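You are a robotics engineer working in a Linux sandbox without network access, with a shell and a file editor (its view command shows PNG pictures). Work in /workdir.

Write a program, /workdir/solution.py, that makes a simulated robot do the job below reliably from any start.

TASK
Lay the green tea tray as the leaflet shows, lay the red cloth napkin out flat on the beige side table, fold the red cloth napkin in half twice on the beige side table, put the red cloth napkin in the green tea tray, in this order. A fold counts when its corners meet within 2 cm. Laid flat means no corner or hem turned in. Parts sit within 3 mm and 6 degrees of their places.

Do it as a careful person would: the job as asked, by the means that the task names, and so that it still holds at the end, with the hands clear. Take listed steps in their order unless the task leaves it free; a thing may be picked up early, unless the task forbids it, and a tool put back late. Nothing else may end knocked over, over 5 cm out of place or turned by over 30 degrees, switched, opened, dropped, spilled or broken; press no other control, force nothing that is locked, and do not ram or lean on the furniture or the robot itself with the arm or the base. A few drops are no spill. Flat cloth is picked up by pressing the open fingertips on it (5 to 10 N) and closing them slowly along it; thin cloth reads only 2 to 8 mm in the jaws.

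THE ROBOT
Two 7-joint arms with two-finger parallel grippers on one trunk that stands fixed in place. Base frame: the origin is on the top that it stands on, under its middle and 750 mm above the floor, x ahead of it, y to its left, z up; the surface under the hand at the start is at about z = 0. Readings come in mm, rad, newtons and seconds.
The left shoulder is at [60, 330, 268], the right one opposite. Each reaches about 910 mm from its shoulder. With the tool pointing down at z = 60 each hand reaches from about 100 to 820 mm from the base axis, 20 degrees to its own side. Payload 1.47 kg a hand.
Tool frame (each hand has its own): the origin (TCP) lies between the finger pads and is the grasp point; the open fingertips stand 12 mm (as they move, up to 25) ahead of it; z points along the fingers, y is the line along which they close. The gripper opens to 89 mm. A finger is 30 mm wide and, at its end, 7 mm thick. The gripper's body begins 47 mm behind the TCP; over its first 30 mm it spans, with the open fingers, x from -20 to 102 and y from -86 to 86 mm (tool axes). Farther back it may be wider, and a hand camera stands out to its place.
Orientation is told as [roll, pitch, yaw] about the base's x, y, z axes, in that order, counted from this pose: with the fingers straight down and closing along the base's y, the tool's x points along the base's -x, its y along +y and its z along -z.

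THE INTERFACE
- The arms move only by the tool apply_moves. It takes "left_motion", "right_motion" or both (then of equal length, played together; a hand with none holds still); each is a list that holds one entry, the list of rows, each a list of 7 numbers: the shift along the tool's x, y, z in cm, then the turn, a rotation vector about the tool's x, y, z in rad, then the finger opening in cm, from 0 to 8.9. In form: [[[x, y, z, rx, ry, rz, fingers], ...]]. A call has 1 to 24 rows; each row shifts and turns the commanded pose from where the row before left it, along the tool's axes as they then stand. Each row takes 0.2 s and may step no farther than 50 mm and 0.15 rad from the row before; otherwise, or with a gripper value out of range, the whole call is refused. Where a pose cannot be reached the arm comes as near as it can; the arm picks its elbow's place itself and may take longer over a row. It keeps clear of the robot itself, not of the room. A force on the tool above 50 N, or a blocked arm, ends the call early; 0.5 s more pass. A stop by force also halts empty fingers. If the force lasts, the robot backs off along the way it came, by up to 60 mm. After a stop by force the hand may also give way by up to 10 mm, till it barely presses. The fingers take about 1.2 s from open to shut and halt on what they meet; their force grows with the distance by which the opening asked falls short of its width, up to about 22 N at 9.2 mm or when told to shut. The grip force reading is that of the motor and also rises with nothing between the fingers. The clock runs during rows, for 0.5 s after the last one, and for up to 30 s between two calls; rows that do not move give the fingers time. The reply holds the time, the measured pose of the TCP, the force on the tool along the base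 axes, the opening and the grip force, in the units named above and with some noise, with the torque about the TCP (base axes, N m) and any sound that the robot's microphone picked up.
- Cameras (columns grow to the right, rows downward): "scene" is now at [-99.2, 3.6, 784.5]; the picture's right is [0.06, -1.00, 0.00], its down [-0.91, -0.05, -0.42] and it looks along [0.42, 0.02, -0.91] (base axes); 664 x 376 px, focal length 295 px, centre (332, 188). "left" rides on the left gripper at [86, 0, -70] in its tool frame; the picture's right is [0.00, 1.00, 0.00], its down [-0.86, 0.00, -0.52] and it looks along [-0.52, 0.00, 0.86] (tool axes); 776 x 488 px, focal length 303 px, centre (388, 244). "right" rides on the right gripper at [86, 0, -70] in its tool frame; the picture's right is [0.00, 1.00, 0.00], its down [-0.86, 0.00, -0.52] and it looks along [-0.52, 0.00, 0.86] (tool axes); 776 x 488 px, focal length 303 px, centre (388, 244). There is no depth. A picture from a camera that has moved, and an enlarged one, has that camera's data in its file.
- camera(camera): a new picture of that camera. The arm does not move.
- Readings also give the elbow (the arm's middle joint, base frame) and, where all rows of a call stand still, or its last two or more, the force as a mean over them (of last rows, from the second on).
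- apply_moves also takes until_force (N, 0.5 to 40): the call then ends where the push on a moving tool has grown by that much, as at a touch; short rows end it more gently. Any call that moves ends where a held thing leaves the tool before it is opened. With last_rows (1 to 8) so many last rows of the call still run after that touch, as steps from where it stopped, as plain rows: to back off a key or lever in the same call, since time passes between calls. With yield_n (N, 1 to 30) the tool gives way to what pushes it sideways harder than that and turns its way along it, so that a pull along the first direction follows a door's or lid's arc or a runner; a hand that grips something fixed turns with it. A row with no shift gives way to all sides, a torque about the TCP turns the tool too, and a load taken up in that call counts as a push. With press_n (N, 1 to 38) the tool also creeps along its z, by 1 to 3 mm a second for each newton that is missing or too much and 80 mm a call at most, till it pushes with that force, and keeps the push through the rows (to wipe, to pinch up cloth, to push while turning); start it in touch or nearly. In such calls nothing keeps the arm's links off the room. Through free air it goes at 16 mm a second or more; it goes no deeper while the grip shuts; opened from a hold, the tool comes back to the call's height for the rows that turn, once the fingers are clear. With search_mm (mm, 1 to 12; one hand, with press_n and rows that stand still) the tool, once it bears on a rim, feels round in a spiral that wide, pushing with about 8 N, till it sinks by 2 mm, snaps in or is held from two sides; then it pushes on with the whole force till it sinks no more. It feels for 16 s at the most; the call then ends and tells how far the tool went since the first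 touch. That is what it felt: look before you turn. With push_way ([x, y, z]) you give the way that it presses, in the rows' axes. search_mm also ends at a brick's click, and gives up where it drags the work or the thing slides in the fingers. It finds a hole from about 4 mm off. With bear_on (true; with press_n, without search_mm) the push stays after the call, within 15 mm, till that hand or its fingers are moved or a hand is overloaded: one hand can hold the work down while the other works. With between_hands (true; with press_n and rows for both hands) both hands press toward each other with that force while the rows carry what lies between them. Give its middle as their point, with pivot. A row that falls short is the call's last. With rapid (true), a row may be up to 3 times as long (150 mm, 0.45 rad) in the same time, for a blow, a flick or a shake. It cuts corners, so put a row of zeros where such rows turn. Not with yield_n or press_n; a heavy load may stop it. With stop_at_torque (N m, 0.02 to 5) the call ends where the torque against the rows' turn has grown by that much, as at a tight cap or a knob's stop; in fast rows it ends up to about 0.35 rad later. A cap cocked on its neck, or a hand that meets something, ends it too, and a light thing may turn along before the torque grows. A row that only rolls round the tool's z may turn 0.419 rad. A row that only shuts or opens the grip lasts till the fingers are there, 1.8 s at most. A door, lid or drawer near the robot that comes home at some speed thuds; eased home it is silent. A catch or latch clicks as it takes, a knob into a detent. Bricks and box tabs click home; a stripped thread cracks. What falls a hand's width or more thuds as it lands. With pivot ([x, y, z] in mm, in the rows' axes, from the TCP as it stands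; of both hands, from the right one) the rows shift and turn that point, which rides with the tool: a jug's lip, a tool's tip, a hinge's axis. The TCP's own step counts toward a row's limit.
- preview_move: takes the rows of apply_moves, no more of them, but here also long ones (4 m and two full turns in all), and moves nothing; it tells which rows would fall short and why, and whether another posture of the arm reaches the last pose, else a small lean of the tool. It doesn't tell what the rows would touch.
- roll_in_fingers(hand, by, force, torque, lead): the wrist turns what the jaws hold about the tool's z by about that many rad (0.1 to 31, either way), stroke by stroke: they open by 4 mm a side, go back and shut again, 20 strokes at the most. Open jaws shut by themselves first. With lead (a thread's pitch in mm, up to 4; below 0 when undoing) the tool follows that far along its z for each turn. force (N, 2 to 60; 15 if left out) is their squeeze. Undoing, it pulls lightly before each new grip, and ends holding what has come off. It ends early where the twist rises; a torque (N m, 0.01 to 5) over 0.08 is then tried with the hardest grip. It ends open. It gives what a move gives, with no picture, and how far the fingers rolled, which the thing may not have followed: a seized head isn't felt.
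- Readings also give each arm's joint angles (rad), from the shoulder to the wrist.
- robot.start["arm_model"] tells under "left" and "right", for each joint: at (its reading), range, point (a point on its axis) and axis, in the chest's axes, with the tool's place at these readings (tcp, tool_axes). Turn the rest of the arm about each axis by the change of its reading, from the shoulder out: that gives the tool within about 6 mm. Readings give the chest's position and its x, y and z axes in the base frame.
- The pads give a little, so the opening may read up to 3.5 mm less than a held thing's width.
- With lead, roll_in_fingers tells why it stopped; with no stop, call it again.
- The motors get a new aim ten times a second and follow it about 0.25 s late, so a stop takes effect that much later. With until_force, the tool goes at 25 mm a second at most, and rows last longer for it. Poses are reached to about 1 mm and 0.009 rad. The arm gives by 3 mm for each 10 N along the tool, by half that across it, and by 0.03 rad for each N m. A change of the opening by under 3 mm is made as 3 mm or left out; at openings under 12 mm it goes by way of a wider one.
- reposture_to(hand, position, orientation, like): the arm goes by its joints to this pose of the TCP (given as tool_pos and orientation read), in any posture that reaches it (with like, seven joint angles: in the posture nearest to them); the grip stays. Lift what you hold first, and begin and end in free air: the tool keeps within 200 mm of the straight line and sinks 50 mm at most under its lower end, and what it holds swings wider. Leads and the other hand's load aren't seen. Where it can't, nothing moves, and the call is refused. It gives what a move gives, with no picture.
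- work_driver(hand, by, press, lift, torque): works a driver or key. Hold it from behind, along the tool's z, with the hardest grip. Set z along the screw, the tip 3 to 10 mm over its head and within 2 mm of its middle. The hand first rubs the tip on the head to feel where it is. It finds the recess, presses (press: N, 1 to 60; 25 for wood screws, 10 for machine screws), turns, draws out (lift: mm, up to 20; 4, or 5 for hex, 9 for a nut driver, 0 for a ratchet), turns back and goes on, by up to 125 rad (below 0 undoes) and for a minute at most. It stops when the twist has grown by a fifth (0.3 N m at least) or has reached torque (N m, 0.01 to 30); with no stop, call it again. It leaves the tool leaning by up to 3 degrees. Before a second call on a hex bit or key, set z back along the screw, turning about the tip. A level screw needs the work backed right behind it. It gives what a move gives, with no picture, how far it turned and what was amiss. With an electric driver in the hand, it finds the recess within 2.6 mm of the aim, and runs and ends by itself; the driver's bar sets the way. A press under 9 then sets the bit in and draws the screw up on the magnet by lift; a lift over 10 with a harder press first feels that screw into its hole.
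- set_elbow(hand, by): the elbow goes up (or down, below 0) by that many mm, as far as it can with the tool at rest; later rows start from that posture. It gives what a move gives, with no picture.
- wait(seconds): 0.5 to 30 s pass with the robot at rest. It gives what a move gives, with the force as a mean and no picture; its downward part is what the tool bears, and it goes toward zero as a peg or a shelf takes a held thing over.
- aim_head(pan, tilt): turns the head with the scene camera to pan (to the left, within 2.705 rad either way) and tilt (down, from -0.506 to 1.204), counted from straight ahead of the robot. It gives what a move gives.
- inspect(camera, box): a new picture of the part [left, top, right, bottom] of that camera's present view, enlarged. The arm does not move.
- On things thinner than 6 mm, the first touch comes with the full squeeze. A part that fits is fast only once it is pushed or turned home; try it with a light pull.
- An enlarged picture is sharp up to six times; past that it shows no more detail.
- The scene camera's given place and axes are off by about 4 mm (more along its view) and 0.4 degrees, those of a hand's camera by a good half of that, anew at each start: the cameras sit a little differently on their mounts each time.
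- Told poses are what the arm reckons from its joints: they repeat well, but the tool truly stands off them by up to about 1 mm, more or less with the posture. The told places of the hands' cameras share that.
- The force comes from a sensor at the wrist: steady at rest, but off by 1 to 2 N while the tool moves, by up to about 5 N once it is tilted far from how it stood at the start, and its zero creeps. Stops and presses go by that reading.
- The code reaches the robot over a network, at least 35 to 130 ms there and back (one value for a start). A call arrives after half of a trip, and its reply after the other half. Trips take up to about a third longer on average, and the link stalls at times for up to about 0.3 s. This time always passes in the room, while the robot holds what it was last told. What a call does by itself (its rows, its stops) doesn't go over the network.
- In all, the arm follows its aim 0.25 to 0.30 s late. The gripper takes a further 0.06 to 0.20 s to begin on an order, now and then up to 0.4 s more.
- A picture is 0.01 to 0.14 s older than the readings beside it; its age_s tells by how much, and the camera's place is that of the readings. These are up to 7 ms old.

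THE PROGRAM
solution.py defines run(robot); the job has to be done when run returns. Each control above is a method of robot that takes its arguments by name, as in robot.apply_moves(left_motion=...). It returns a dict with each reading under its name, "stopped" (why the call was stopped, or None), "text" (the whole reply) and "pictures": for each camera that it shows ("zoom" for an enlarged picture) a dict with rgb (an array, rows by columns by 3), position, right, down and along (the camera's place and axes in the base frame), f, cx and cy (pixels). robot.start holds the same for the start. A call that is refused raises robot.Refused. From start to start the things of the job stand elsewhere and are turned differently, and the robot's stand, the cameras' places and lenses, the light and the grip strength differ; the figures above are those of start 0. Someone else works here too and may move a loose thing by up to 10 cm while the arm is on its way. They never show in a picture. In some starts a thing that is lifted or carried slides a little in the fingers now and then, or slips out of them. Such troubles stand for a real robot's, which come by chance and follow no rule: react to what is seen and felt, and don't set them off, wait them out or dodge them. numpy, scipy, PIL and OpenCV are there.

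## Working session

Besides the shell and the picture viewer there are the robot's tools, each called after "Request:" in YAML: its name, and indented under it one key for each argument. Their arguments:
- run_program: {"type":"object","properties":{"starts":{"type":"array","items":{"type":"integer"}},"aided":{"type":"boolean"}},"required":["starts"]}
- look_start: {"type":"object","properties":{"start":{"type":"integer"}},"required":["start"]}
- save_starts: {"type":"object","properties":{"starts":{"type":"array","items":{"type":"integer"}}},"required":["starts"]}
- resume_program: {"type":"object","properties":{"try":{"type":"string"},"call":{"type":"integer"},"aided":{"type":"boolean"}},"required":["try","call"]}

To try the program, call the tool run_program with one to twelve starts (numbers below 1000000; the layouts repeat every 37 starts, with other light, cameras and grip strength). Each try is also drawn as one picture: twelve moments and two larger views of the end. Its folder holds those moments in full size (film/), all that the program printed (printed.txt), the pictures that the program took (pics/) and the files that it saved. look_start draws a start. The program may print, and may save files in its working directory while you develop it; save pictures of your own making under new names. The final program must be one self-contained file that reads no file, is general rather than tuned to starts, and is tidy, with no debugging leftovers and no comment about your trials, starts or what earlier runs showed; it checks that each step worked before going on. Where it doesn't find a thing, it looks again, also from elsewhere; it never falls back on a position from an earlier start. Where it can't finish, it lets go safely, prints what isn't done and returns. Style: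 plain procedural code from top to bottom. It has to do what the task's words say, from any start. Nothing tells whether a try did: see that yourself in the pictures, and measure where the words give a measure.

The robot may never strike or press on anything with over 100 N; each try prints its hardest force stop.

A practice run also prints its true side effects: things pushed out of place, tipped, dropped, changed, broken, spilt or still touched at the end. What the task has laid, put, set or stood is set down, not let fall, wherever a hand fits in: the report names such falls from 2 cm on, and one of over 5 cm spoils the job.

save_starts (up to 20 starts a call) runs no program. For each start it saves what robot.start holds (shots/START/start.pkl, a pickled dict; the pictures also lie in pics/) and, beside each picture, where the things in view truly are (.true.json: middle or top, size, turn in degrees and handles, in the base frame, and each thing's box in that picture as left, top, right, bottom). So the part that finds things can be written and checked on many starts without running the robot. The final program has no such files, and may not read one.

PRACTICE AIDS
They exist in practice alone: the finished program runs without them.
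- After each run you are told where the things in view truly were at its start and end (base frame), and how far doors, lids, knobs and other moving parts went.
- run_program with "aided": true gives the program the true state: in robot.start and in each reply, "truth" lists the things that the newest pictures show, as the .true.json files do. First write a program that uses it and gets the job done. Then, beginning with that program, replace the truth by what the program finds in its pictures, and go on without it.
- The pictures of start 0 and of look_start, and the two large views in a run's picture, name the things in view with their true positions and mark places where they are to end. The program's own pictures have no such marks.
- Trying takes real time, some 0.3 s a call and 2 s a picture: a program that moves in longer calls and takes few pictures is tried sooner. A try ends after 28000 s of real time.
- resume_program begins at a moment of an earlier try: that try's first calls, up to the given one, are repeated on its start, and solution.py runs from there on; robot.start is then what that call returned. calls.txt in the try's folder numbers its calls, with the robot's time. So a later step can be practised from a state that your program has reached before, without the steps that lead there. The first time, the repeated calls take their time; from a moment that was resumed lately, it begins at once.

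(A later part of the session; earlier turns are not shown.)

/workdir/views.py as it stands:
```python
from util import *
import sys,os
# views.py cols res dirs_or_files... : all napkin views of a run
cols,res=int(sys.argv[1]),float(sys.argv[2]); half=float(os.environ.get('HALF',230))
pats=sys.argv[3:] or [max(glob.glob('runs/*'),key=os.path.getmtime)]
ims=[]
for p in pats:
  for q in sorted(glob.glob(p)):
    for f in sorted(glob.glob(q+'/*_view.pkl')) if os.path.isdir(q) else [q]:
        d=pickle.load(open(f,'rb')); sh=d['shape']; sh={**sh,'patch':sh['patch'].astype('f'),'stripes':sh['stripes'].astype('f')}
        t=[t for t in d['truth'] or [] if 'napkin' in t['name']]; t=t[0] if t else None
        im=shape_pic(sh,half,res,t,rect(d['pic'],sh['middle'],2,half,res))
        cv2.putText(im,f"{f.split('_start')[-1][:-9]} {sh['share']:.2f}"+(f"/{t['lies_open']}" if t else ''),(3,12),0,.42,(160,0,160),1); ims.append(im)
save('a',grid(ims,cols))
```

Request:
run_program:
  starts: [0,1,3,4,6,7,9,10,14,23,30,36]
  aided: true

```text
start 0: the program ran to its end; ended at 908 s after 513 calls; force stops 0; side effects: none; picture: runs/070_start0/film.png
truly, at the start (base frame, mm): wooden cup holder middle [410.0, 474.0, 8.0], turned -53.0 degrees; white tea beaker middle [313.0, 577.0, 38.0], turned 169.0 degrees; wooden cup holder middle [354.0, 331.0, 8.0], turned -83.0 degrees; white tea beaker middle [631.0, 466.0, 38.0], turned -82.0 degrees; brass sugar pot middle [573.0, 350.0, 24.0], turned 81.0 degrees; sugar pot lid middle [471.0, 323.0, 15.0], turned 143.0 degrees; beige side table top [297.0, 46.0, 0.0], turned -90.0 degrees; tea tray top [322.0, -284.0, 4.0], turned -90.0 degrees
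truly, at the end (base frame, mm): wooden cup holder middle [432.0, -205.0, 12.0], turned 9.0 degrees; white tea beaker middle [431.0, -363.0, 47.0], turned -139.0 degrees; wooden cup holder middle [430.0, -363.0, 12.0], turned -3.0 degrees; brass sugar pot middle [430.0, -284.0, 28.0], turned -29.0 degrees; sugar pot lid middle [431.0, -283.0, 60.0], turned 44.0 degrees; red cloth napkin middle [244.0, 278.0, 8.0], its own corners [[363.0, 392.0, 1.0], [258.0, 429.0, 18.0], [250.0, 149.0, 3.0], [302.0, 250.0, 1.0]], 37% lying open; beige side table top [297.0, 46.0, 0.0], turned -90.0 degrees; tea tray top [322.0, -284.0, 4.0], turned -90.0 degrees
FAILED time is up

start 1: the program ran to its end; ended at 982 s after 609 calls; force stops 0; side effects: none; picture: runs/070_start1/film.png
truly, at the start (base frame, mm): wooden cup holder middle [440.0, 414.0, 8.0], turned 67.0 degrees; white tea beaker middle [633.0, 362.0, 38.0], turned -83.0 degrees; wooden cup holder middle [496.0, 270.0, 8.0], turned -118.0 degrees; white tea beaker middle [585.0, 268.0, 38.0], turned 5.0 degrees; brass sugar pot middle [442.0, 153.0, 24.0], turned -93.0 degrees; sugar pot lid middle [617.0, 171.0, 15.0], turned 130.0 degrees; red cloth napkin middle [264.0, 314.0, 25.0], its own corners [[317.0, 306.0, 1.0], [294.0, 205.0, 1.0], [325.0, 301.0, 43.0], [232.0, 416.0, 5.0]], 18% lying open; beige side table top [347.0, -104.0, 0.0], turned -90.0 degrees; tea tray top [372.0, -434.0, 4.0], turned -90.0 degrees; green tea tray middle [372.0, -434.0, 10.0], turned -90.0 degrees
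truly, at the end (base frame, mm): wooden cup holder middle [480.0, -355.0, 12.0], turned 165.0 degrees; white tea beaker middle [481.0, -356.0, 47.0], turned -14.0 degrees; wooden cup holder middle [480.0, -513.0, 12.0], turned -45.0 degrees; white tea beaker middle [480.0, -515.0, 47.0], turned 89.0 degrees; brass sugar pot middle [480.0, -434.0, 28.0], turned 167.0 degrees; sugar pot lid middle [480.0, -435.0, 60.0], turned 38.0 degrees; red cloth napkin middle [387.0, -78.0, 16.0], its own corners [[431.0, -76.0, 1.0], [461.0, -120.0, 8.0], [460.0, -127.0, 1.0], [440.0, -73.0, 2.0]], 21% lying open; beige side table top [347.0, -104.0, 0.0], turned -90.0 degrees; tea tray top [372.0, -434.0, 4.0], turned -90.0 degrees; green tea tray middle [372.0, -434.0, 10.0], turned -90.0 degrees; tea tray leaflet middle [651.0, -487.0, 133.0], turned -90.0 degrees
FAILED time is up

start 3: the program ran to its end; ended at 994 s after 584 calls; force stops 0; side effects: none; picture: runs/070_start3/film.png
truly, at the start (base frame, mm): wooden cup holder middle [420.0, 326.0, 8.0], turned -90.0 degrees; white tea beaker middle [513.0, 412.0, 38.0], turned -37.0 degrees; wooden cup holder middle [458.0, 159.0, 8.0], turned 95.0 degrees; white tea beaker middle [545.0, 295.0, 38.0], turned 124.0 degrees; brass sugar pot middle [661.0, 332.0, 24.0], turned -120.0 degrees; sugar pot lid middle [572.0, 170.0, 15.0], turned 52.0 degrees; red cloth napkin middle [306.0, 229.0, 22.0], its own corners [[339.0, 237.0, 1.0], [338.0, 119.0, 1.0], [362.0, 224.0, 40.0], [222.0, 349.0, 15.0]], 20% lying open; beige side table top [347.0, -104.0, 0.0], turned -90.0 degrees; tea tray top [372.0, -434.0, 4.0], turned -90.0 degrees
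truly, at the end (base frame, mm): wooden cup holder middle [481.0, -357.0, 12.0], turned -17.0 degrees; white tea beaker middle [482.0, -513.0, 47.0], turned 33.0 degrees; wooden cup holder middle [480.0, -514.0, 12.0], turned -173.0 degrees; white tea beaker middle [481.0, -356.0, 47.0], turned -158.0 degrees; brass sugar pot middle [480.0, -435.0, 28.0], turned 118.0 degrees; sugar pot lid middle [480.0, -435.0, 60.0], turned -40.0 degrees; red cloth napkin middle [512.0, 65.0, 4.0], its own corners [[503.0, 276.0, 17.0], [349.0, 44.0, 1.0], [572.0, -116.0, 28.0], [426.0, 55.0, 6.0]], 54% lying open; beige side table top [347.0, -104.0, 0.0], turned -90.0 degrees; tea tray top [372.0, -434.0, 4.0], turned -90.0 degrees; tea tray leaflet middle [650.0, -466.0, 133.0], turned -90.0 degrees; green tea tray middle [372.0, -434.0, 10.0], turned -90.0 degrees
FAILED time is up

start 4: the program ran to its end; ended at 962 s after 543 calls; force stops 0; side effects: none; picture: runs/070_start4/film.png
truly, at the start (base frame, mm): wooden cup holder middle [410.0, 523.0, 8.0], turned -105.0 degrees; white tea beaker middle [666.0, 399.0, 38.0], turned 117.0 degrees; wooden cup holder middle [410.0, 377.0, 8.0], turned -113.0 degrees; white tea beaker middle [557.0, 339.0, 38.0], turned -7.0 degrees; brass sugar pot middle [467.0, 279.0, 24.0], turned -162.0 degrees; sugar pot lid middle [550.0, 451.0, 15.0], turned -118.0 degrees; red cloth napkin middle [306.0, 333.0, 24.0], its own corners [[352.0, 344.0, 1.0], [345.0, 229.0, 1.0], [351.0, 341.0, 57.0], [196.0, 416.0, 31.0]], 19% lying open; beige side table top [347.0, 46.0, 0.0], turned -90.0 degrees; tea tray top [372.0, -284.0, 4.0], turned -90.0 degrees; tea tray leaflet middle [641.0, -339.0, 133.0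], turned -90.0 degrees; green tea tray middle [372.0, -284.0, 10.0], turned -90.0 degrees
truly, at the end (base frame, mm): wooden cup holder middle [480.0, -205.0, 12.0], turned -45.0 degrees; white tea beaker middle [480.0, -204.0, 47.0], turned -161.0 degrees; wooden cup holder middle [480.0, -363.0, 12.0], turned -31.0 degrees; white tea beaker middle [480.0, -364.0, 47.0], turned 91.0 degrees; brass sugar pot middle [480.0, -284.0, 28.0], turned 105.0 degrees; sugar pot lid middle [480.0, -285.0, 60.0], turned 136.0 degrees; red cloth napkin middle [459.0, 185.0, 3.0], its own corners [[389.0, 344.0, 1.0], [394.0, 31.0, 1.0], [384.0, 27.0, 1.0], [383.0, 339.0, 10.0]], 50% lying open; beige side table top [347.0, 46.0, 0.0], turned -90.0 degrees; tea tray top [372.0, -284.0, 4.0], turned -90.0 degrees; green tea tray middle [372.0, -284.0, 10.0], turned -90.0 degrees; tea tray leaflet middle [641.0, -339.0, 133.0], turned -90.0 degrees
FAILED time is up

start 6: the program ran to its end; ended at 912 s after 510 calls; force stops 0; side effects: none; picture: runs/070_start6/film.png
truly, at the start (base frame, mm): wooden cup holder middle [434.0, 523.0, 8.0], turned -2.0 degrees; white tea beaker middle [579.0, 536.0, 38.0], turned 90.0 degrees; wooden cup holder middle [423.0, 369.0, 8.0], turned -75.0 degrees; white tea beaker middle [589.0, 445.0, 38.0], turned -22.0 degrees; brass sugar pot middle [503.0, 284.0, 24.0], turned -17.0 degrees; sugar pot lid middle [642.0, 345.0, 15.0], turned 117.0 degrees; red cloth napkin middle [265.0, 414.0, 26.0], its own corners [[280.0, 426.0, 1.0], [329.0, 331.0, 1.0], [318.0, 420.0, 39.0], [146.0, 488.0, 11.0]], 20% lying open; beige side table top [347.0, 46.0, 0.0], turned -90.0 degrees; tea tray top [372.0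, -284.0, 4.0], turned -90.0 degrees; green tea tray middle [372.0, -284.0, 10.0], turned -90.0 degrees; tea tray leaflet middle [652.0, -344.0, 133.0], turned -90.0 degrees
truly, at the end (base frame, mm): wooden cup holder middle [478.0, -205.0, 12.0], turned 58.0 degrees; white tea beaker middle [478.0, -204.0, 47.0], turned 156.0 degrees; wooden cup holder middle [477.0, -363.0, 12.0], turned 8.0 degrees; white tea beaker middle [478.0, -363.0, 47.0], turned 64.0 degrees; brass sugar pot middle [478.0, -285.0, 28.0], turned -102.0 degrees; sugar pot lid middle [478.0, -285.0, 60.0], turned 23.0 degrees; red cloth napkin middle [374.0, 155.0, 11.0], its own corners [[372.0, 301.0, 1.0], [450.0, 291.0, 1.0], [426.0, 79.0, 2.0], [381.0, 165.0, 10.0]], 38% lying open; beige side table top [347.0, 46.0, 0.0], turned -90.0 degrees; tea tray top [372.0, -284.0, 4.0], turned -90.0 degrees; green tea tray middle [372.0, -284.0, 10.0], turned -90.0 degrees; tea tray leaflet middle [652.0, -344.0, 133.0], turned -90.0 degrees
FAILED time is up

start 7: the program ran to its end; ended at 924 s after 556 calls; force stops 0; side effects: none; picture: runs/070_start7/film.png
truly, at the start (base frame, mm): wooden cup holder middle [425.0, 403.0, 8.0], turned -83.0 degrees; white tea beaker middle [532.0, 375.0, 38.0], turned 33.0 degrees; wooden cup holder middle [517.0, 286.0, 8.0], turned -102.0 degrees; white tea beaker middle [609.0, 227.0, 38.0], turned 132.0 degrees; brass sugar pot middle [490.0, 193.0, 24.0], turned -107.0 degrees; sugar pot lid middle [627.0, 420.0, 15.0], turned 29.0 degrees; red cloth napkin middle [256.0, 333.0, 20.0], its own corners [[300.0, 330.0, 1.0], [266.0, 223.0, 1.0], [277.0, 325.0, 52.0], [164.0, 445.0, 1.0]], 21% lying open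; beige side table top [347.0, -54.0, 0.0], turned -90.0 degrees; tea tray top [372.0, -384.0, 4.0], turned -90.0 degrees; green tea tray middle [372.0, -384.0, 10.0], turned -90.0 degrees
truly, at the end (base frame, mm): wooden cup holder middle [480.0, -305.0, 12.0], turned -15.0 degrees; white tea beaker middle [480.0, -306.0, 47.0], turned 105.0 degrees; wooden cup holder middle [480.0, -463.0, 12.0], turned -16.0 degrees; white tea beaker middle [478.0, -463.0, 47.0], turned -136.0 degrees; brass sugar pot middle [480.0, -383.0, 28.0], turned 154.0 degrees; sugar pot lid middle [480.0, -384.0, 60.0], turned -87.0 degrees; red cloth napkin middle [408.0, 53.0, 4.0], its own corners [[594.0, 36.0, 6.0], [387.0, 232.0, 22.0], [213.0, 46.0, 1.0], [407.0, -118.0, 1.0]], 81% lying open; beige side table top [347.0, -54.0, 0.0], turned -90.0 degrees; tea tray top [372.0, -384.0, 4.0], turned -90.0 degrees; green tea tray middle [372.0, -384.0, 10.0], turned -90.0 degrees; tea tray leaflet middle [641.0, -439.0, 133.0], turned -90.0 degrees
FAILED time is up

start 9: the program ran to its end; ended at 937 s after 543 calls; force stops 0; side effects: none; picture: runs/070_start9/film.png
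truly, at the start (base frame, mm): wooden cup holder middle [481.0, 396.0, 8.0], turned -79.0 degrees; white tea beaker middle [565.0, 497.0, 38.0], turned 147.0 degrees; wooden cup holder middle [379.0, 468.0, 8.0], turned 28.0 degrees; white tea beaker middle [478.0, 302.0, 38.0], turned -2.0 degrees; brass sugar pot middle [445.0, 215.0, 24.0], turned -156.0 degrees; sugar pot lid middle [667.0, 271.0, 15.0], turned -174.0 degrees; red cloth napkin middle [264.0, 349.0, 26.0], its own corners [[306.0, 345.0, 1.0], [291.0, 248.0, 1.0], [310.0, 296.0, 44.0], [254.0, 418.0, 45.0]], 17% lying open; beige side table top [347.0, -4.0, 0.0], turned -90.0 degrees; tea tray top [372.0, -334.0, 4.0], turned -90.0 degrees
truly, at the end (base frame, mm): wooden cup holder middle [480.0, -413.0, 12.0], turned -4.0 degrees; white tea beaker middle [481.0, -255.0, 47.0], turned -148.0 degrees; wooden cup holder middle [481.0, -256.0, 12.0], turned 88.0 degrees; white tea beaker middle [480.0, -413.0, 47.0], turned 95.0 degrees; brass sugar pot middle [480.0, -335.0, 28.0], turned 111.0 degrees; sugar pot lid middle [481.0, -335.0, 60.0], turned 93.0 degrees; red cloth napkin middle [421.0, 108.0, 3.0], its own corners [[614.0, 119.0, 1.0], [448.0, -107.0, 5.0], [230.0, 70.0, 1.0], [385.0, 322.0, 3.0]], 92% lying open; beige side table top [347.0, -4.0, 0.0], turned -90.0 degrees; tea tray top [372.0, -334.0, 4.0], turned -90.0 degrees; green tea tray middle [372.0, -334.0, 10.0], turned -90.0 degrees; tea tray leaflet middle [641.0, -389.0, 133.0], turned -90.0 degrees
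FAILED time is up

start 10: the program ran to its end; ended at 979 s after 580 calls; force stops 0; side effects: none; picture: runs/070_start10/film.png
truly, at the start (base frame, mm): wooden cup holder middle [537.0, 354.0, 8.0], turned 144.0 degrees; white tea beaker middle [432.0, 131.0, 38.0], turned 16.0 degrees; wooden cup holder middle [407.0, 293.0, 8.0], turned 83.0 degrees; white tea beaker middle [638.0, 207.0, 38.0], turned 172.0 degrees; brass sugar pot middle [656.0, 362.0, 24.0], turned -154.0 degrees; sugar pot lid middle [523.0, 149.0, 15.0], turned -73.0 degrees; red cloth napkin middle [287.0, 264.0, 18.0], its own corners [[317.0, 267.0, 1.0], [325.0, 148.0, 1.0], [349.0, 195.0, 24.0], [242.0, 373.0, 1.0]], 24% lying open; beige side table top [347.0, -104.0, 0.0], turned -90.0 degrees; tea tray top [372.0, -434.0, 4.0], turned -90.0 degrees; green tea tray middle [372.0, -434.0, 10.0], turned -90.0 degrees; tea tray leaflet middle [647.0, -461.0, 133.0], turned -89.0 degrees
truly, at the end (base frame, mm): wooden cup holder middle [480.0, -355.0, 12.0], turned -157.0 degrees; white tea beaker middle [480.0, -514.0, 47.0], turned 126.0 degrees; wooden cup holder middle [480.0, -513.0, 12.0], turned 159.0 degrees; white tea beaker middle [479.0, -354.0, 47.0], turned -105.0 degrees; brass sugar pot middle [480.0, -434.0, 28.0], turned 78.0 degrees; sugar pot lid middle [480.0, -433.0, 60.0], turned -160.0 degrees; red cloth napkin middle [411.0, 19.0, 2.0], its own corners [[623.0, 26.0, 1.0], [426.0, -194.0, 2.0], [193.0, 5.0, 1.0], [402.0, 221.0, 13.0]], 97% lying open; beige side table top [347.0, -104.0, 0.0], turned -90.0 degrees; tea tray top [372.0, -434.0, 4.0], turned -90.0 degrees; green tea tray middle [372.0, -434.0, 10.0],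 turned -90.0 degrees; tea tray leaflet middle [647.0, -461.0, 133.0], turned -89.0 degrees
FAILED time is up

start 14: the program ran to its end; ended at 1010 s after 632 calls; force stops 0; side effects: none; picture: runs/070_start14/film.png
truly, at the start (base frame, mm): wooden cup holder middle [405.0, 363.0, 8.0], turned -102.0 degrees; white tea beaker middle [501.0, 125.0, 38.0], turned -171.0 degrees; wooden cup holder middle [409.0, 229.0, 8.0], turned -87.0 degrees; white tea beaker middle [570.0, 338.0, 38.0], turned 75.0 degrees; brass sugar pot middle [419.0, 142.0, 24.0], turned -71.0 degrees; sugar pot lid middle [517.0, 433.0, 15.0], turned 24.0 degrees; red cloth napkin middle [309.0, 274.0, 24.0], its own corners [[343.0, 272.0, 1.0], [323.0, 167.0, 1.0], [358.0, 256.0, 26.0], [244.0, 405.0, 20.0]], 20% lying open; beige side table top [347.0, -104.0, 0.0], turned -90.0 degrees; tea tray top [372.0, -434.0, 4.0], turned -90.0 degrees
truly, at the end (base frame, mm): wooden cup holder middle [480.0, -356.0, 12.0], turned -35.0 degrees; white tea beaker middle [481.0, -356.0, 47.0], turned 146.0 degrees; brass sugar pot middle [480.0, -434.0, 28.0], turned -163.0 degrees; sugar pot lid middle [480.0, -434.0, 60.0], turned -98.0 degrees; red cloth napkin middle [419.0, 55.0, 2.0], its own corners [[199.0, 88.0, 1.0], [450.0, 272.0, 1.0], [641.0, 20.0, 1.0], [390.0, -155.0, 5.0]], 98% lying open; beige side table top [347.0, -104.0, 0.0], turned -90.0 degrees; tea tray top [372.0, -434.0, 4.0], turned -90.0 degrees
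FAILED time is up

start 23: the program ran to its end; ended at 707 s after 450 calls; force stops 0; side effects: none; picture: runs/070_start23/film.png
truly, at the start (base frame, mm): wooden cup holder middle [446.0, 671.0, 8.0], turned -121.0 degrees; white tea beaker middle [557.0, 668.0, 38.0], turned 115.0 degrees; wooden cup holder middle [549.0, 537.0, 8.0], turned -21.0 degrees; white tea beaker middle [354.0, 438.0, 38.0], turned -80.0 degrees; brass sugar pot middle [346.0, 357.0, 24.0], turned -79.0 degrees; sugar pot lid middle [353.0, 524.0, 15.0], turned -14.0 degrees; red cloth napkin middle [177.0, 489.0, 22.0], its own corners [[214.0, 504.0, 1.0], [252.0, 408.0, 1.0], [135.0, 525.0, 30.0], [66.0, 559.0, 3.0]], 20% lying open; beige side table top [297.0, 146.0, 0.0], turned -90.0 degrees; tea tray top [322.0, -184.0, 4.0], turned -90.0 degrees; tea tray leaflet middle [591.0, -239.0, 133.0], turned -90.0 degrees; green tea tray middle [322.0, -184.0, 10.0], turned -90.0 degrees
truly, at the end (base frame, mm): wooden cup holder middle [431.0, -106.0, 12.0], turned -56.0 degrees; white tea beaker middle [431.0, -106.0, 47.0], turned -173.0 degrees; wooden cup holder middle [429.0, -263.0, 12.0], turned 46.0 degrees; white tea beaker middle [431.0, -263.0, 47.0], turned 13.0 degrees; brass sugar pot middle [431.0, -184.0, 28.0], turned 163.0 degrees; sugar pot lid middle [431.0, -184.0, 60.0], turned -135.0 degrees; red cloth napkin middle [414.0, 270.0, 2.0], its own corners [[579.0, 373.0, 1.0], [542.0, 95.0, 1.0], [244.0, 141.0, 1.0], [304.0, 422.0, 17.0]], 93% lying open; beige side table top [297.0, 146.0, 0.0], turned -90.0 degrees; tea tray top [322.0, -184.0, 4.0], turned -90.0 degrees; green tea tray middle [322.0, -184.0, 10.0], turned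 -90.0 degrees; tea tray leaflet middle [591.0, -239.0, 133.0], turned -90.0 degrees
FAILED the right arm is held up on its way

start 30: the program ran to its end; ended at 940 s after 554 calls; force stops 1, the hardest at 50 N; side effects: none; picture: runs/070_start30/film.png
truly, at the start (base frame, mm): wooden cup holder middle [432.0, 337.0, 8.0], turned -143.0 degrees; white tea beaker middle [645.0, 285.0, 38.0], turned 86.0 degrees; wooden cup holder middle [418.0, 209.0, 8.0], turned -83.0 degrees; white tea beaker middle [487.0, 113.0, 38.0], turned -131.0 degrees; brass sugar pot middle [655.0, 197.0, 24.0], turned -102.0 degrees; sugar pot lid middle [543.0, 255.0, 15.0], turned -168.0 degrees; red cloth napkin middle [280.0, 233.0, 24.0], its own corners [[325.0, 238.0, 1.0], [319.0, 135.0, 1.0], [287.0, 237.0, 56.0], [176.0, 348.0, 7.0]], 18% lying open; beige side table top [347.0, -104.0, 0.0], turned -90.0 degrees; tea tray top [372.0, -434.0, 4.0], turned -90.0 degrees; green tea tray middle [372.0, -434.0, 10.0], turned -90.0 degrees
truly, at the end (base frame, mm): wooden cup holder middle [479.0, -514.0, 12.0], turned 4.0 degrees; white tea beaker middle [480.0, -514.0, 47.0], turned -160.0 degrees; brass sugar pot middle [480.0, -436.0, 28.0], turned 148.0 degrees; red cloth napkin middle [369.0, 106.0, 2.0], its own corners [[377.0, -113.0, 1.0], [172.0, 90.0, 1.0], [356.0, 328.0, 1.0], [584.0, 115.0, 9.0]], 98% lying open; beige side table top [347.0, -104.0, 0.0], turned -90.0 degrees; tea tray top [372.0, -434.0, 4.0], turned -90.0 degrees
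FAILED time is up

start 36: the program ran to its end; ended at 960 s after 561 calls; force stops 0; side effects: none; picture: runs/070_start36/film.png
truly, at the start (base frame, mm): wooden cup holder middle [383.0, 417.0, 8.0], turned 36.0 degrees; white tea beaker middle [559.0, 352.0, 38.0], turned 29.0 degrees; wooden cup holder middle [637.0, 231.0, 8.0], turned -99.0 degrees; white tea beaker middle [409.0, 298.0, 38.0], turned -10.0 degrees; brass sugar pot middle [359.0, 193.0, 24.0], turned -103.0 degrees; sugar pot lid middle [455.0, 212.0, 15.0], turned -90.0 degrees; red cloth napkin middle [224.0, 334.0, 21.0], its own corners [[254.0, 330.0, 1.0], [274.0, 222.0, 1.0], [289.0, 268.0, 10.0], [200.0, 451.0, 1.0]], 21% lying open; beige side table top [297.0, -54.0, 0.0], turned -90.0 degrees; tea tray top [322.0, -384.0, 4.0], turned -90.0 degrees; tea tray leaflet middle [602.0, -365.0, 133.0], turned -90.0 degrees; green tea tray middle [322.0, -384.0, 10.0], turned -90.0 degrees
truly, at the end (base frame, mm): wooden cup holder middle [431.0, -306.0, 12.0], turned 94.0 degrees; wooden cup holder middle [432.0, -463.0, 12.0], turned -13.0 degrees; white tea beaker middle [431.0, -464.0, 47.0], turned 88.0 degrees; brass sugar pot middle [431.0, -384.0, 28.0], turned 164.0 degrees; sugar pot lid middle [431.0, -383.0, 60.0], turned -178.0 degrees; red cloth napkin middle [344.0, 135.0, 2.0], its own corners [[317.0, 327.0, 1.0], [531.0, 152.0, 11.0], [363.0, -81.0, 1.0], [131.0, 113.0, 10.0]], 96% lying open; beige side table top [297.0, -54.0, 0.0], turned -90.0 degrees; tea tray top [322.0, -384.0, 4.0], turned -90.0 degrees
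FAILED time is up
```

```bash
cd /workdir; cat > seq.py <<'E'
import sys,glob,re
for d in sorted(glob.glob(sys.argv[1]+'_start*'),key=lambda s:int(s.split('start')[1])):
    out=[]
    for l in open(d+'/log.txt'):
        w=l.split()
        if len(w)<2: continue
        if w[1]=='TRAY': out.append('T%s'%w[0])
        if w[1]=='==' and w[2]=='view': out.append('['+w[4][1:]+']')
        if w[1] in('HANG','SPREAD','SPREAD_BY_HEM','FOLD1','FOLD2','CARRY','GIVE','STOP','LOST','SMOOTH','DRAW'): out.append({'HANG':'h','SPREAD':'S','SPREAD_BY_HEM':'M'}.get(w[1],w[1]))
        if w[1]=='pinch': out.append('('+','.join(re.findall(r"': \(([\d.]+)",l))+')')
        if w[1]=='taut': out.append('t%d'%float(w[2]))
        if w[1]=='closer' and float(w[-1])>=0.22: out.append('moved%s'%w[-1])
    print(d.split('_')[-1],' '.join(out))
E
python3 seq.py runs/070; HALF=230 python3 views.py 10 2.4 runs/070_start{0,1,3,4,6,7}
```

```text
start0 T394 [.19] h [.21] h (1.4) [.4] S (2.2,2.2) t282 [.72] M (2.2,2.2) t209 [.96] FOLD1 (2.2,2.2) [.49] FOLD2 (9.7) (11.9) (2.9) (2.9) [.28] h (1.4) [.32] S (2.5,2.2) t217
start1 STOP STOP T393 [.18] h [.2] h (0.8) (2.0) [.45] S (2.0,2.0) t324 [.65] M (2.0,2.0) t209 [.85] M (2.0,2.0) t162 [.89] M (2.0,2.0) t209 [.98] M (2.0,2.0) t194 [.99] FOLD1 (2.0,2.0) [.5] FOLD2 (2.8) (12.4) (2.8) [.28] h (0.0) (3.2)
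start3 T384 [.2] h (1.9) [.46] S (1.9,2.4) t343 [.61] M (1.9,1.9) t225 [.97] M (1.9,1.9) t193 [.98] M (1.9,2.4) t209 [.97] M (1.9,1.9) t193 [.96] M (1.9,1.9) t210 [.97] M (1.9,2.4) t208 [.98] M (2.4,1.9) t210 GIVE [.41] S (1.9,1.9) t309
start4 T370 [.19] h (2.0) [.4] S (1.6,2.0) t347 [.44] S (2.3,2.0) t228 [.57] S (2.0,1.6) t276 [.84] M (2.0,2.0) t225 [.94] M (2.0,2.3) t210 [.91] M (2.0,2.0) t225 [.98] M (2.0,2.0) t221 [.97] M (2.0,2.3) t208 [.96] FOLD1 (2.0,2.0)
start6 T389 [.2] h moved0.23 [.2] h (0.0) (3.2) [.37] S (1.6,3.2) t368 [.41] S (2.4,2.4) t250 [.27] S (1.6,3.2) t308 [.49] M (2.0,2.0) t225 [.96] FOLD1 (1.6,2.0) [.49] FOLD2 (2.8) (2.8) [.26] h (1.6)
start7 T342 [.21] h [.3] h (1.6) [.42] S (0.0,1.9) (1.9) t379 [.42] M (1.9,1.9) t145 [.46] S (0.0,1.6) (12.2) t318 [.5] S (1.9,1.6) t284 [.92] M (1.9,1.9) t177 [.85] M (1.9,2.6) t193 [.84] M (11.5,2.6) t198 [.81] M (1.9,1.9) t177 [.81] M (10.2,1.9) t197
start9 T379 [.17] h (2.3) [.32] S moved0.22 (1.7,1.7) t287 [.4] M (2.0,0.0) [.42] S (2.0,2.3) t273 [.51] S (1.7,2.3) t280 [.35] S (2.0,2.0) t194 [.56] S (0.0,0.0) (8.4,2.9) t305 [.39] S (2.0,2.0) t285 [.51] M (2.0,2.0) t176 [.84] M (2.0,2.0) t193
start10 T360 [.24] h (2.1) [.42] S (2.1,2.3) t309 [.61] M (2.1,2.1) t178 [.85] M (2.1,2.1) t196 STOP [.89] M (2.1,2.1) t192 [.85] M (2.1,2.1) t145 [.82] M (2.1,2.1) t190 [.97] M (2.1,2.1) t190 [.98] M (2.1,2.1) t218 [.98] M (2.1,2.1) t193 [.98] M (2.1,2.1) t193
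start14 STOP STOP T377 [.2] h (2.5) [.36] S (0.8,2.8) (2.0) t322 [.46] M (2.0,2.0) t209 [.95] FOLD1 (2.0,2.0) [.51] FOLD2 (2.8) (2.5) [.3] h (1.5) [.3] S moved0.27 [.3] S moved0.3 [.3] S moved0.26 [.3] S moved0.28 [.3] S moved0.31 [.3] S moved0.25 [.3] S moved0.25 [.3] S moved0.32 [.3] S moved0.26 [.3] S moved0.26 [.3] S moved0.3 [.3] S moved0.31 [.3] S moved0.26 [.3] S moved0.26 [.3] S moved0.3 [.3] S moved0.31 [.3] S moved0.31 [.3] S (2.5,1.5) t333 [.53] M (2.0,2.0) t208 [.96] M (2.0,2.0) t226
start23 STOP LOST STOP LOST T483 [.2] h [.29] h STOP (2.8) [.4] S (2.0,2.0) t334 [.6] M (2.0,2.0) t194 [.93] M
start30 STOP T367 [.18] h (1.6) [.48] S (2.1,2.1) t325 [.58] M (2.8,2.1) t181 [.75] M (2.1,2.1) t160 [.8] M (2.1,2.1) t195 [.94] M (2.1,2.1) t193 [.92] M (2.3,2.3) t209 [.94] M (2.1,2.1) t193 [.95] M (2.1,2.1) t211 [.98] M (2.1,2.1) t197
start36 T380 [.21] h [.27] h (3.2) [.34] S (0.0,2.8) (8.4) t244 [.49] M (2.4,2.0) t182 [.85] M (2.0,2.0) t184 [.84] M (2.0,2.0) t193 [.89] M (2.0,2.0) t210 [.92] M (2.0,2.0) t194 [.92] M (2.0,2.0) t191 [.92] M (2.0,2.0) t195
```

View /workdir/v/a.png

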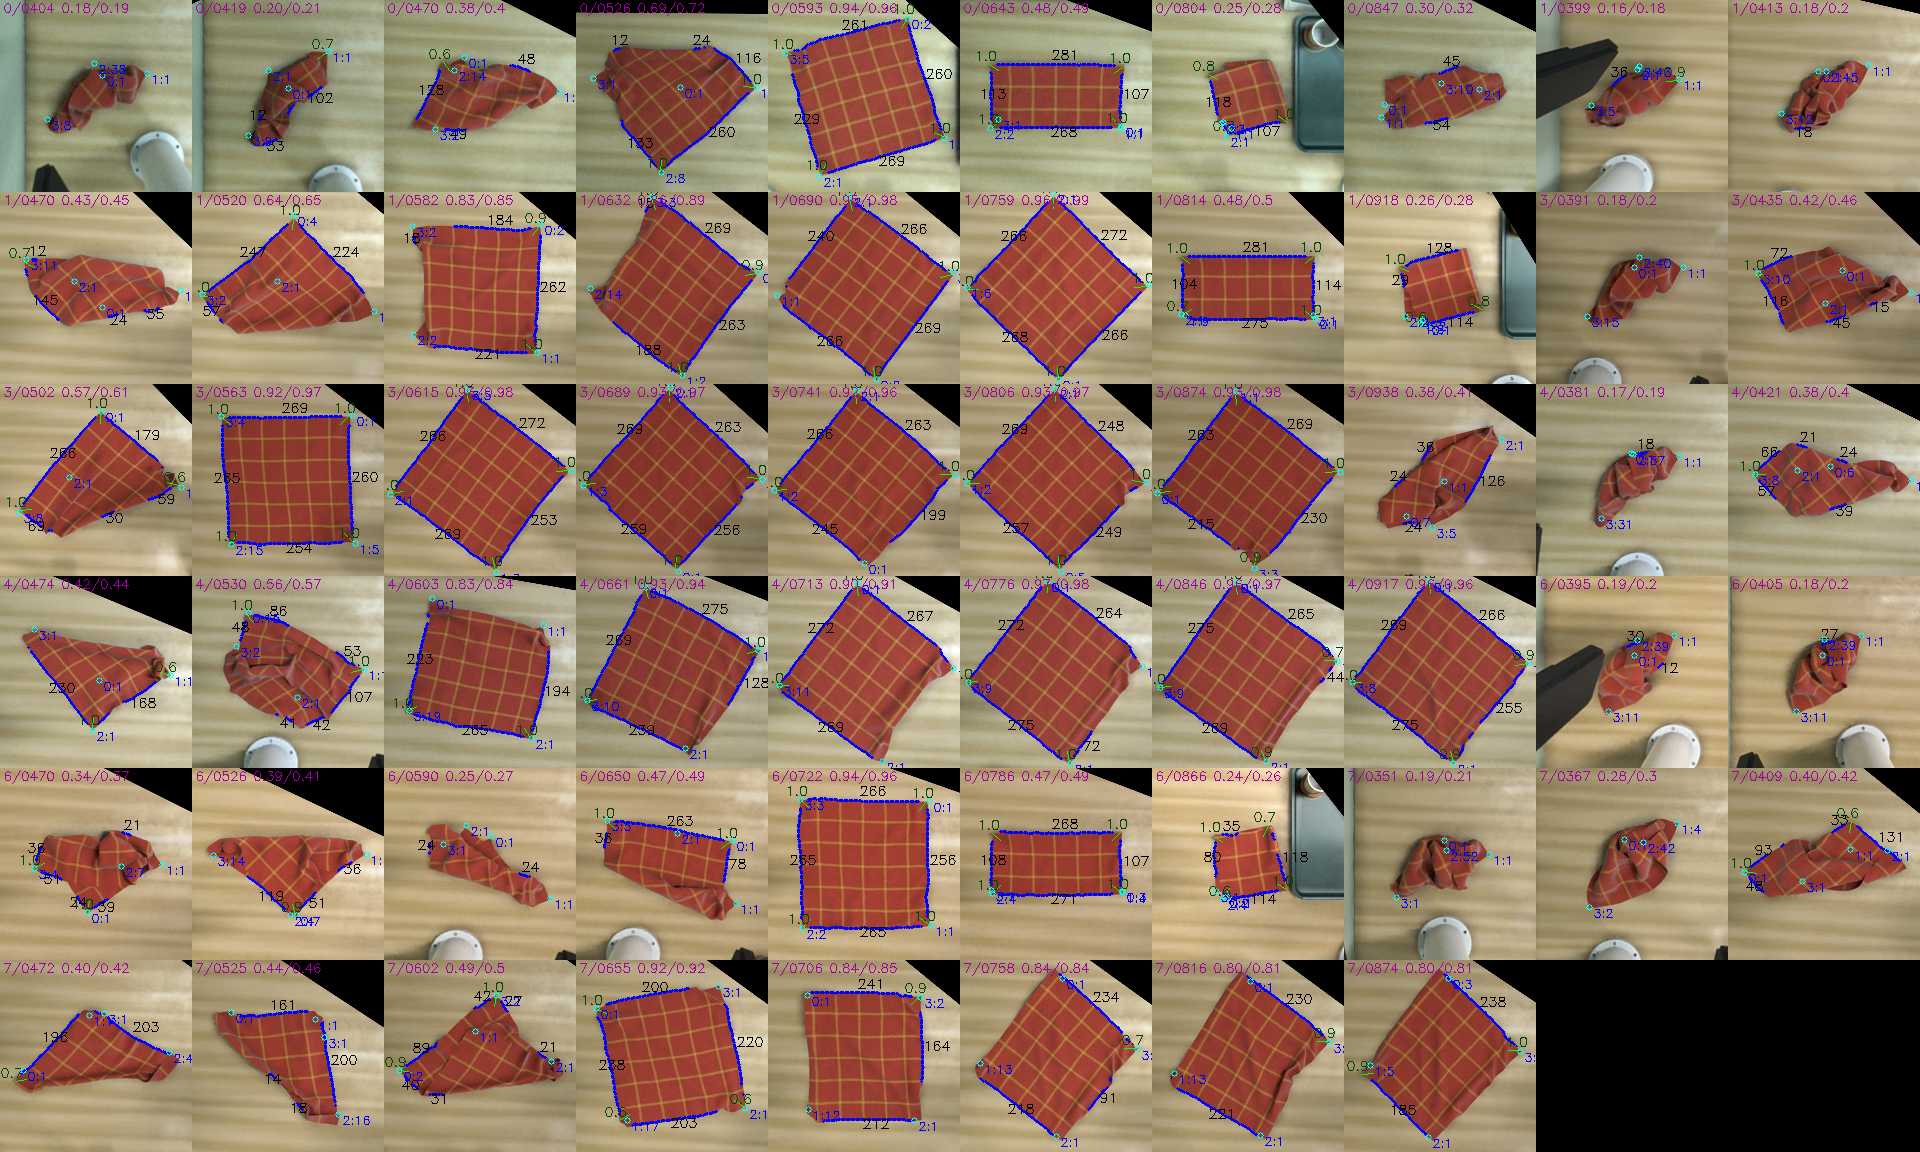

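```bash
cd /workdir; HALF=230 python3 views.py 10 2.4 runs/070_start{9,10,23,30,36} runs/070_start14/0[3-7]*view.pkl; cp v/a.png v/b.png; for s in 0 1 6 14 4; do echo start $s; awk '/FOLD1/{f=1} f' runs/070_start$s/log.txt | grep -v -e elbow -e closer | awk '/HANG|SPREAD/{exit} {print}' | cut -c1-210; done; HALF=130 python3 views.py 4 0.55 runs/070_start0/0804_view.pkl runs/070_start1/0918_view.pkl runs/070_start6/0866_view.pkl $(ls runs/070_start14/*view.pkl | sed -n 6p)
```

```text
start 0
594 FOLD1
594 lane [520.   186.48] 0.0 (260.0, 178) free 3.26 lies 39.31
615 pinch {'left': (2.2, 20.3, 38.0), 'right': (2.2, 20.6, 38.0)}
622   == hang1 along [20 -2 -4 13] across [  0  -7 304 297] z [39 38 34 38] tips z [178, 179] w [2.2, 2.2]
643   == view open 0.49 top 15.0 [[392, 32, 1], [387, 33, 1], [386, 345, 2], [408, 328, 1]] sides [5, 312, 27, 296] diag [313, 295]
643   saw 0.48 [321. 153.] 0.97 1 [([540, 348], 92, 1.0), ([536, 26], 95, 1.0), ([388, 342], 102, 1.0), ([391, 34], 103, 1.0)]
643 FOLD2
643 lane [300.   -93.52] -1.27 (260.0, 178) free -10.68 lies -13.27
669 pinch {'right': (9.7, 21.9, 66.0)}
696 pinch {'right': (11.9, 22.1, 66.0)}
734 pinch {'right': (2.9, 20.2, 66.0)}
734   == pinched along [ 121  118 -116 -124] across [-25 -28 -44  -6] z [1 1 3 1] tips z [296, 6] w [88.9, 2.9]
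776 pinch {'left': (2.9, 21.9, 58.0)}
776   == both along [ 130  123 -126 -124] across [ -5  -8 -17  17] z [1 1 2 1] tips z [7, 8] w [2.9, 2.9]
782   == hang2 along [ -1  11 -15   6] across [  9  -5 -19  18] z [34 49 53 49] tips z [178, 178] w [2.9, 2.9]
792   == laid2 along [-129 -110 -126 -124] across [ 23   4 -13  23] z [3 1 1 1] tips z [20, 20] w [2.9, 2.9]
805   == view open 0.28 top 42.0 [[224, 18, 3], [212, -6, 1], [191, 4, 1], [226, 13, 1]] sides [26, 23, 36, 5] diag [35, 23]
805   saw 0.26 [172.32 167.55] 0.88 2 [([340, 51], 88, 0.8), ([226, -140], 97, 1.0), ([196, 1], 114, 0.7), ([369, 9], 129, 0.1)]
start 1
760 FOLD1
760 lane [470.     5.59] 0.0 (260.0, 178) free 6.33 lies 33.9
786 pinch {'left': (2.0, 28.3, 38.0), 'right': (2.0, 26.7, 38.0)}
795   == hang1 along [-1 -8  6  2] across [-13 299 304  -7] z [35 42 35 36] tips z [178, 178] w [2.0, 2.0]
814   == view open 0.5 top 17.0 [[334, -156, 1], [340, 157, 9], [344, 165, 1], [341, -152, 1]] sides [313, 12, 317, 8] diag [321, 309]
814   saw 0.48 [319.52 152.45] 0.98 1 [([482, 169], 85, 1.0), ([483, -152], 90, 1.0), ([332, -152], 96, 1.0), ([343, 166], 120, 0.7)]
814 FOLD2
814 lane [ 340.   -204.41] -1.27 (260.0, 178) free 1.64 lies 26.73
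843 pinch {'right': (2.8, 27.7, 66.0)}
843   == pinched along [ 119 -119 -140  117] across [-39 -29 -19 -30] z [1 5 1 1] tips z [297, 7] w [88.8, 2.8]
867 pinch {'left': (12.4, 20.6, 58.0)}
892 pinch {'left': (2.8, 27.4, 58.0)}
892   == both along [ 124 -125 -151  121] across [-19  -6  14 -12] z [1 6 1 1] tips z [5, 9] w [2.8, 2.8]
898   == hang2 along [  0 -10  -8   2] across [-13  -8  20  -5] z [49 54 22 49] tips z [176, 177] w [2.8, 2.8]
907   == laid2 along [-105 -120 -149 -113] across [-15  -8  19  -3] z [1 7 2 2] tips z [21, 20] w [2.8, 2.8]
918   == view open 0.28 top 29.0 [[237, -127, 1], [238, -111, 6], [256, -75, 2], [246, -116, 2]] sides [16, 40, 42, 14] diag [55, 10]
918   saw 0.26 [182.4  155.74] 0.91 2 [([373, -57], 89, 1.0), ([420, -218], 98, 0.3), ([273, -259], 99, 0.8), ([254, -74], 106, 0.2), ([235, -108], 127, 0.6)]
start 6
723 FOLD1
723 lane [520.   184.99] 0.0 (260.0, 178) free 5.24 lies 57.79
760 pinch {'left': (1.6, 27.8, 38.0), 'right': (2.0, 27.9, 38.0)}
767   == hang1 along [  3  -7 -18   7] across [ -8 -12 296 296] z [35 42 38 37] tips z [178, 178] w [1.6, 2.0]
787   == view open 0.49 top 16.0 [[389, 31, 3], [387, 29, 4], [384, 342, 4], [392, 345, 1]] sides [3, 313, 9, 314] diag [311, 316]
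787   saw 0.47 [313.79 152.71] 0.97 1 [([530, 33], 96, 1.0), ([386, 31], 100, 1.0), ([385, 344], 106, 1.0), ([528, 343], 108, 1.0)]
787 FOLD2
787 lane [300.   -95.01] -1.27 (260.0, 178) free -10.33 lies -13.27
809 pinch {'right': (2.8, 28.2, 66.0)}
809   == pinched along [ 120  121 -118 -132] across [-26 -29 -37 -25] z [4 5 3 1] tips z [295, 5] w [88.8, 2.8]
840 pinch {'left': (2.8, 28.3, 58.0)}
840   == both along [ 120  122 -125 -136] across [-10  -7 -16   0] z [3 4 5 1] tips z [5, 8] w [2.8, 2.8]
846   == hang2 along [  1  12 -28 -12] across [-10  -6 -11   7] z [49 49 56 39] tips z [178, 178] w [2.8, 2.8]
853   == laid2 along [-120 -112 -126 -137] across [ 4  2  1 25] z [2 1 5 1] tips z [20, 20] w [2.8, 2.8]
866   == view open 0.26 top 27.0 [[209, 3, 2], [210, -5, 1], [205, 7, 4], [224, 25, 1]] sides [8, 13, 26, 26] diag [6, 33]
866   saw 0.24 [166.86 158.93] 0.9 2 [([359, 31], 92, 1.0), ([229, -143], 96, 1.0), ([381, -99], 117, 0.7), ([205, 6], 118, 0.6)]
start 14
554 FOLD1
554 lane [470.   16.1] 0.0 (260.0, 178) free 3.39 lies 28.22
581 pinch {'left': (2.0, 27.4, 38.0), 'right': (2.0, 28.6, 38.0)}
592   == hang1 along [  8   1 -14   8] across [ -6  -7 303 304] z [34 36 36 39] tips z [179, 178] w [2.0, 2.0]
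610   == view open 0.51 top 17.0 [[338, -140, 1], [334, -143, 1], [333, 171, 1], [341, 173, 1]] sides [5, 314, 8, 313] diag [311, 316]
610   saw 0.49 [322.53 154.96] 0.96 1 [([481, -141], 90, 1.0), ([486, 180], 91, 1.0), ([331, -137], 99, 1.0), ([331, 174], 101, 1.0)]
610 FOLD2
610 lane [ 340.  -203.9] -1.27 (260.0, 178) free 1.59 lies 26.73
637 pinch {'right': (2.8, 27.6, 66.0)}
637   == pinched along [ 118  118 -117 -139] across [-28 -32 -43 -21] z [1 1 1 1] tips z [296, 8] w [88.5, 2.8]
670 pinch {'left': (2.5, 27.8, 58.0)}
670   == both along [ 120  121 -125 -147] across [-13 -14 -19   7] z [1 2 1 1] tips z [7, 8] w [2.5, 2.8]
676   == hang2 along [ -7   4 -29  -4] across [ -7  -9 -14  18] z [48 49 54 20] tips z [178, 177] w [2.5, 2.8]
687   == laid2 along [-117 -108 -123 -154] across [ -2  -7 -17  14] z [1 1 1 1] tips z [20, 20] w [2.5, 2.8]
698   == view open 0.3 top 20.0 [[244, -111, 1], [241, -121, 1], [227, -109, 1], [249, -71, 1]] sides [10, 18, 43, 40] diag [17, 50]
698   saw 0.28 [187.3  166.19] 0.9 2 [([381, -49], 98, 0.3), ([269, -252], 102, 1.0), ([247, -67], 106, 0.2), ([419, -213], 108, 0.4), ([227, -106], 113, 0.7)]
start 4
917 FOLD1
917 lane [520.   186.31] 0.0 (260.0, 178) free 2.25 lies 45.47
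944 pinch {'left': (2.0, 24.8, 38.0), 'right': (2.0, 24.9, 38.0)}
950   == hang1 along [  3   6   6 -13] across [302  -4  -9 300] z [36 40 37 40] tips z [178, 179] w [2.0, 2.0]
962 END 42.5
```

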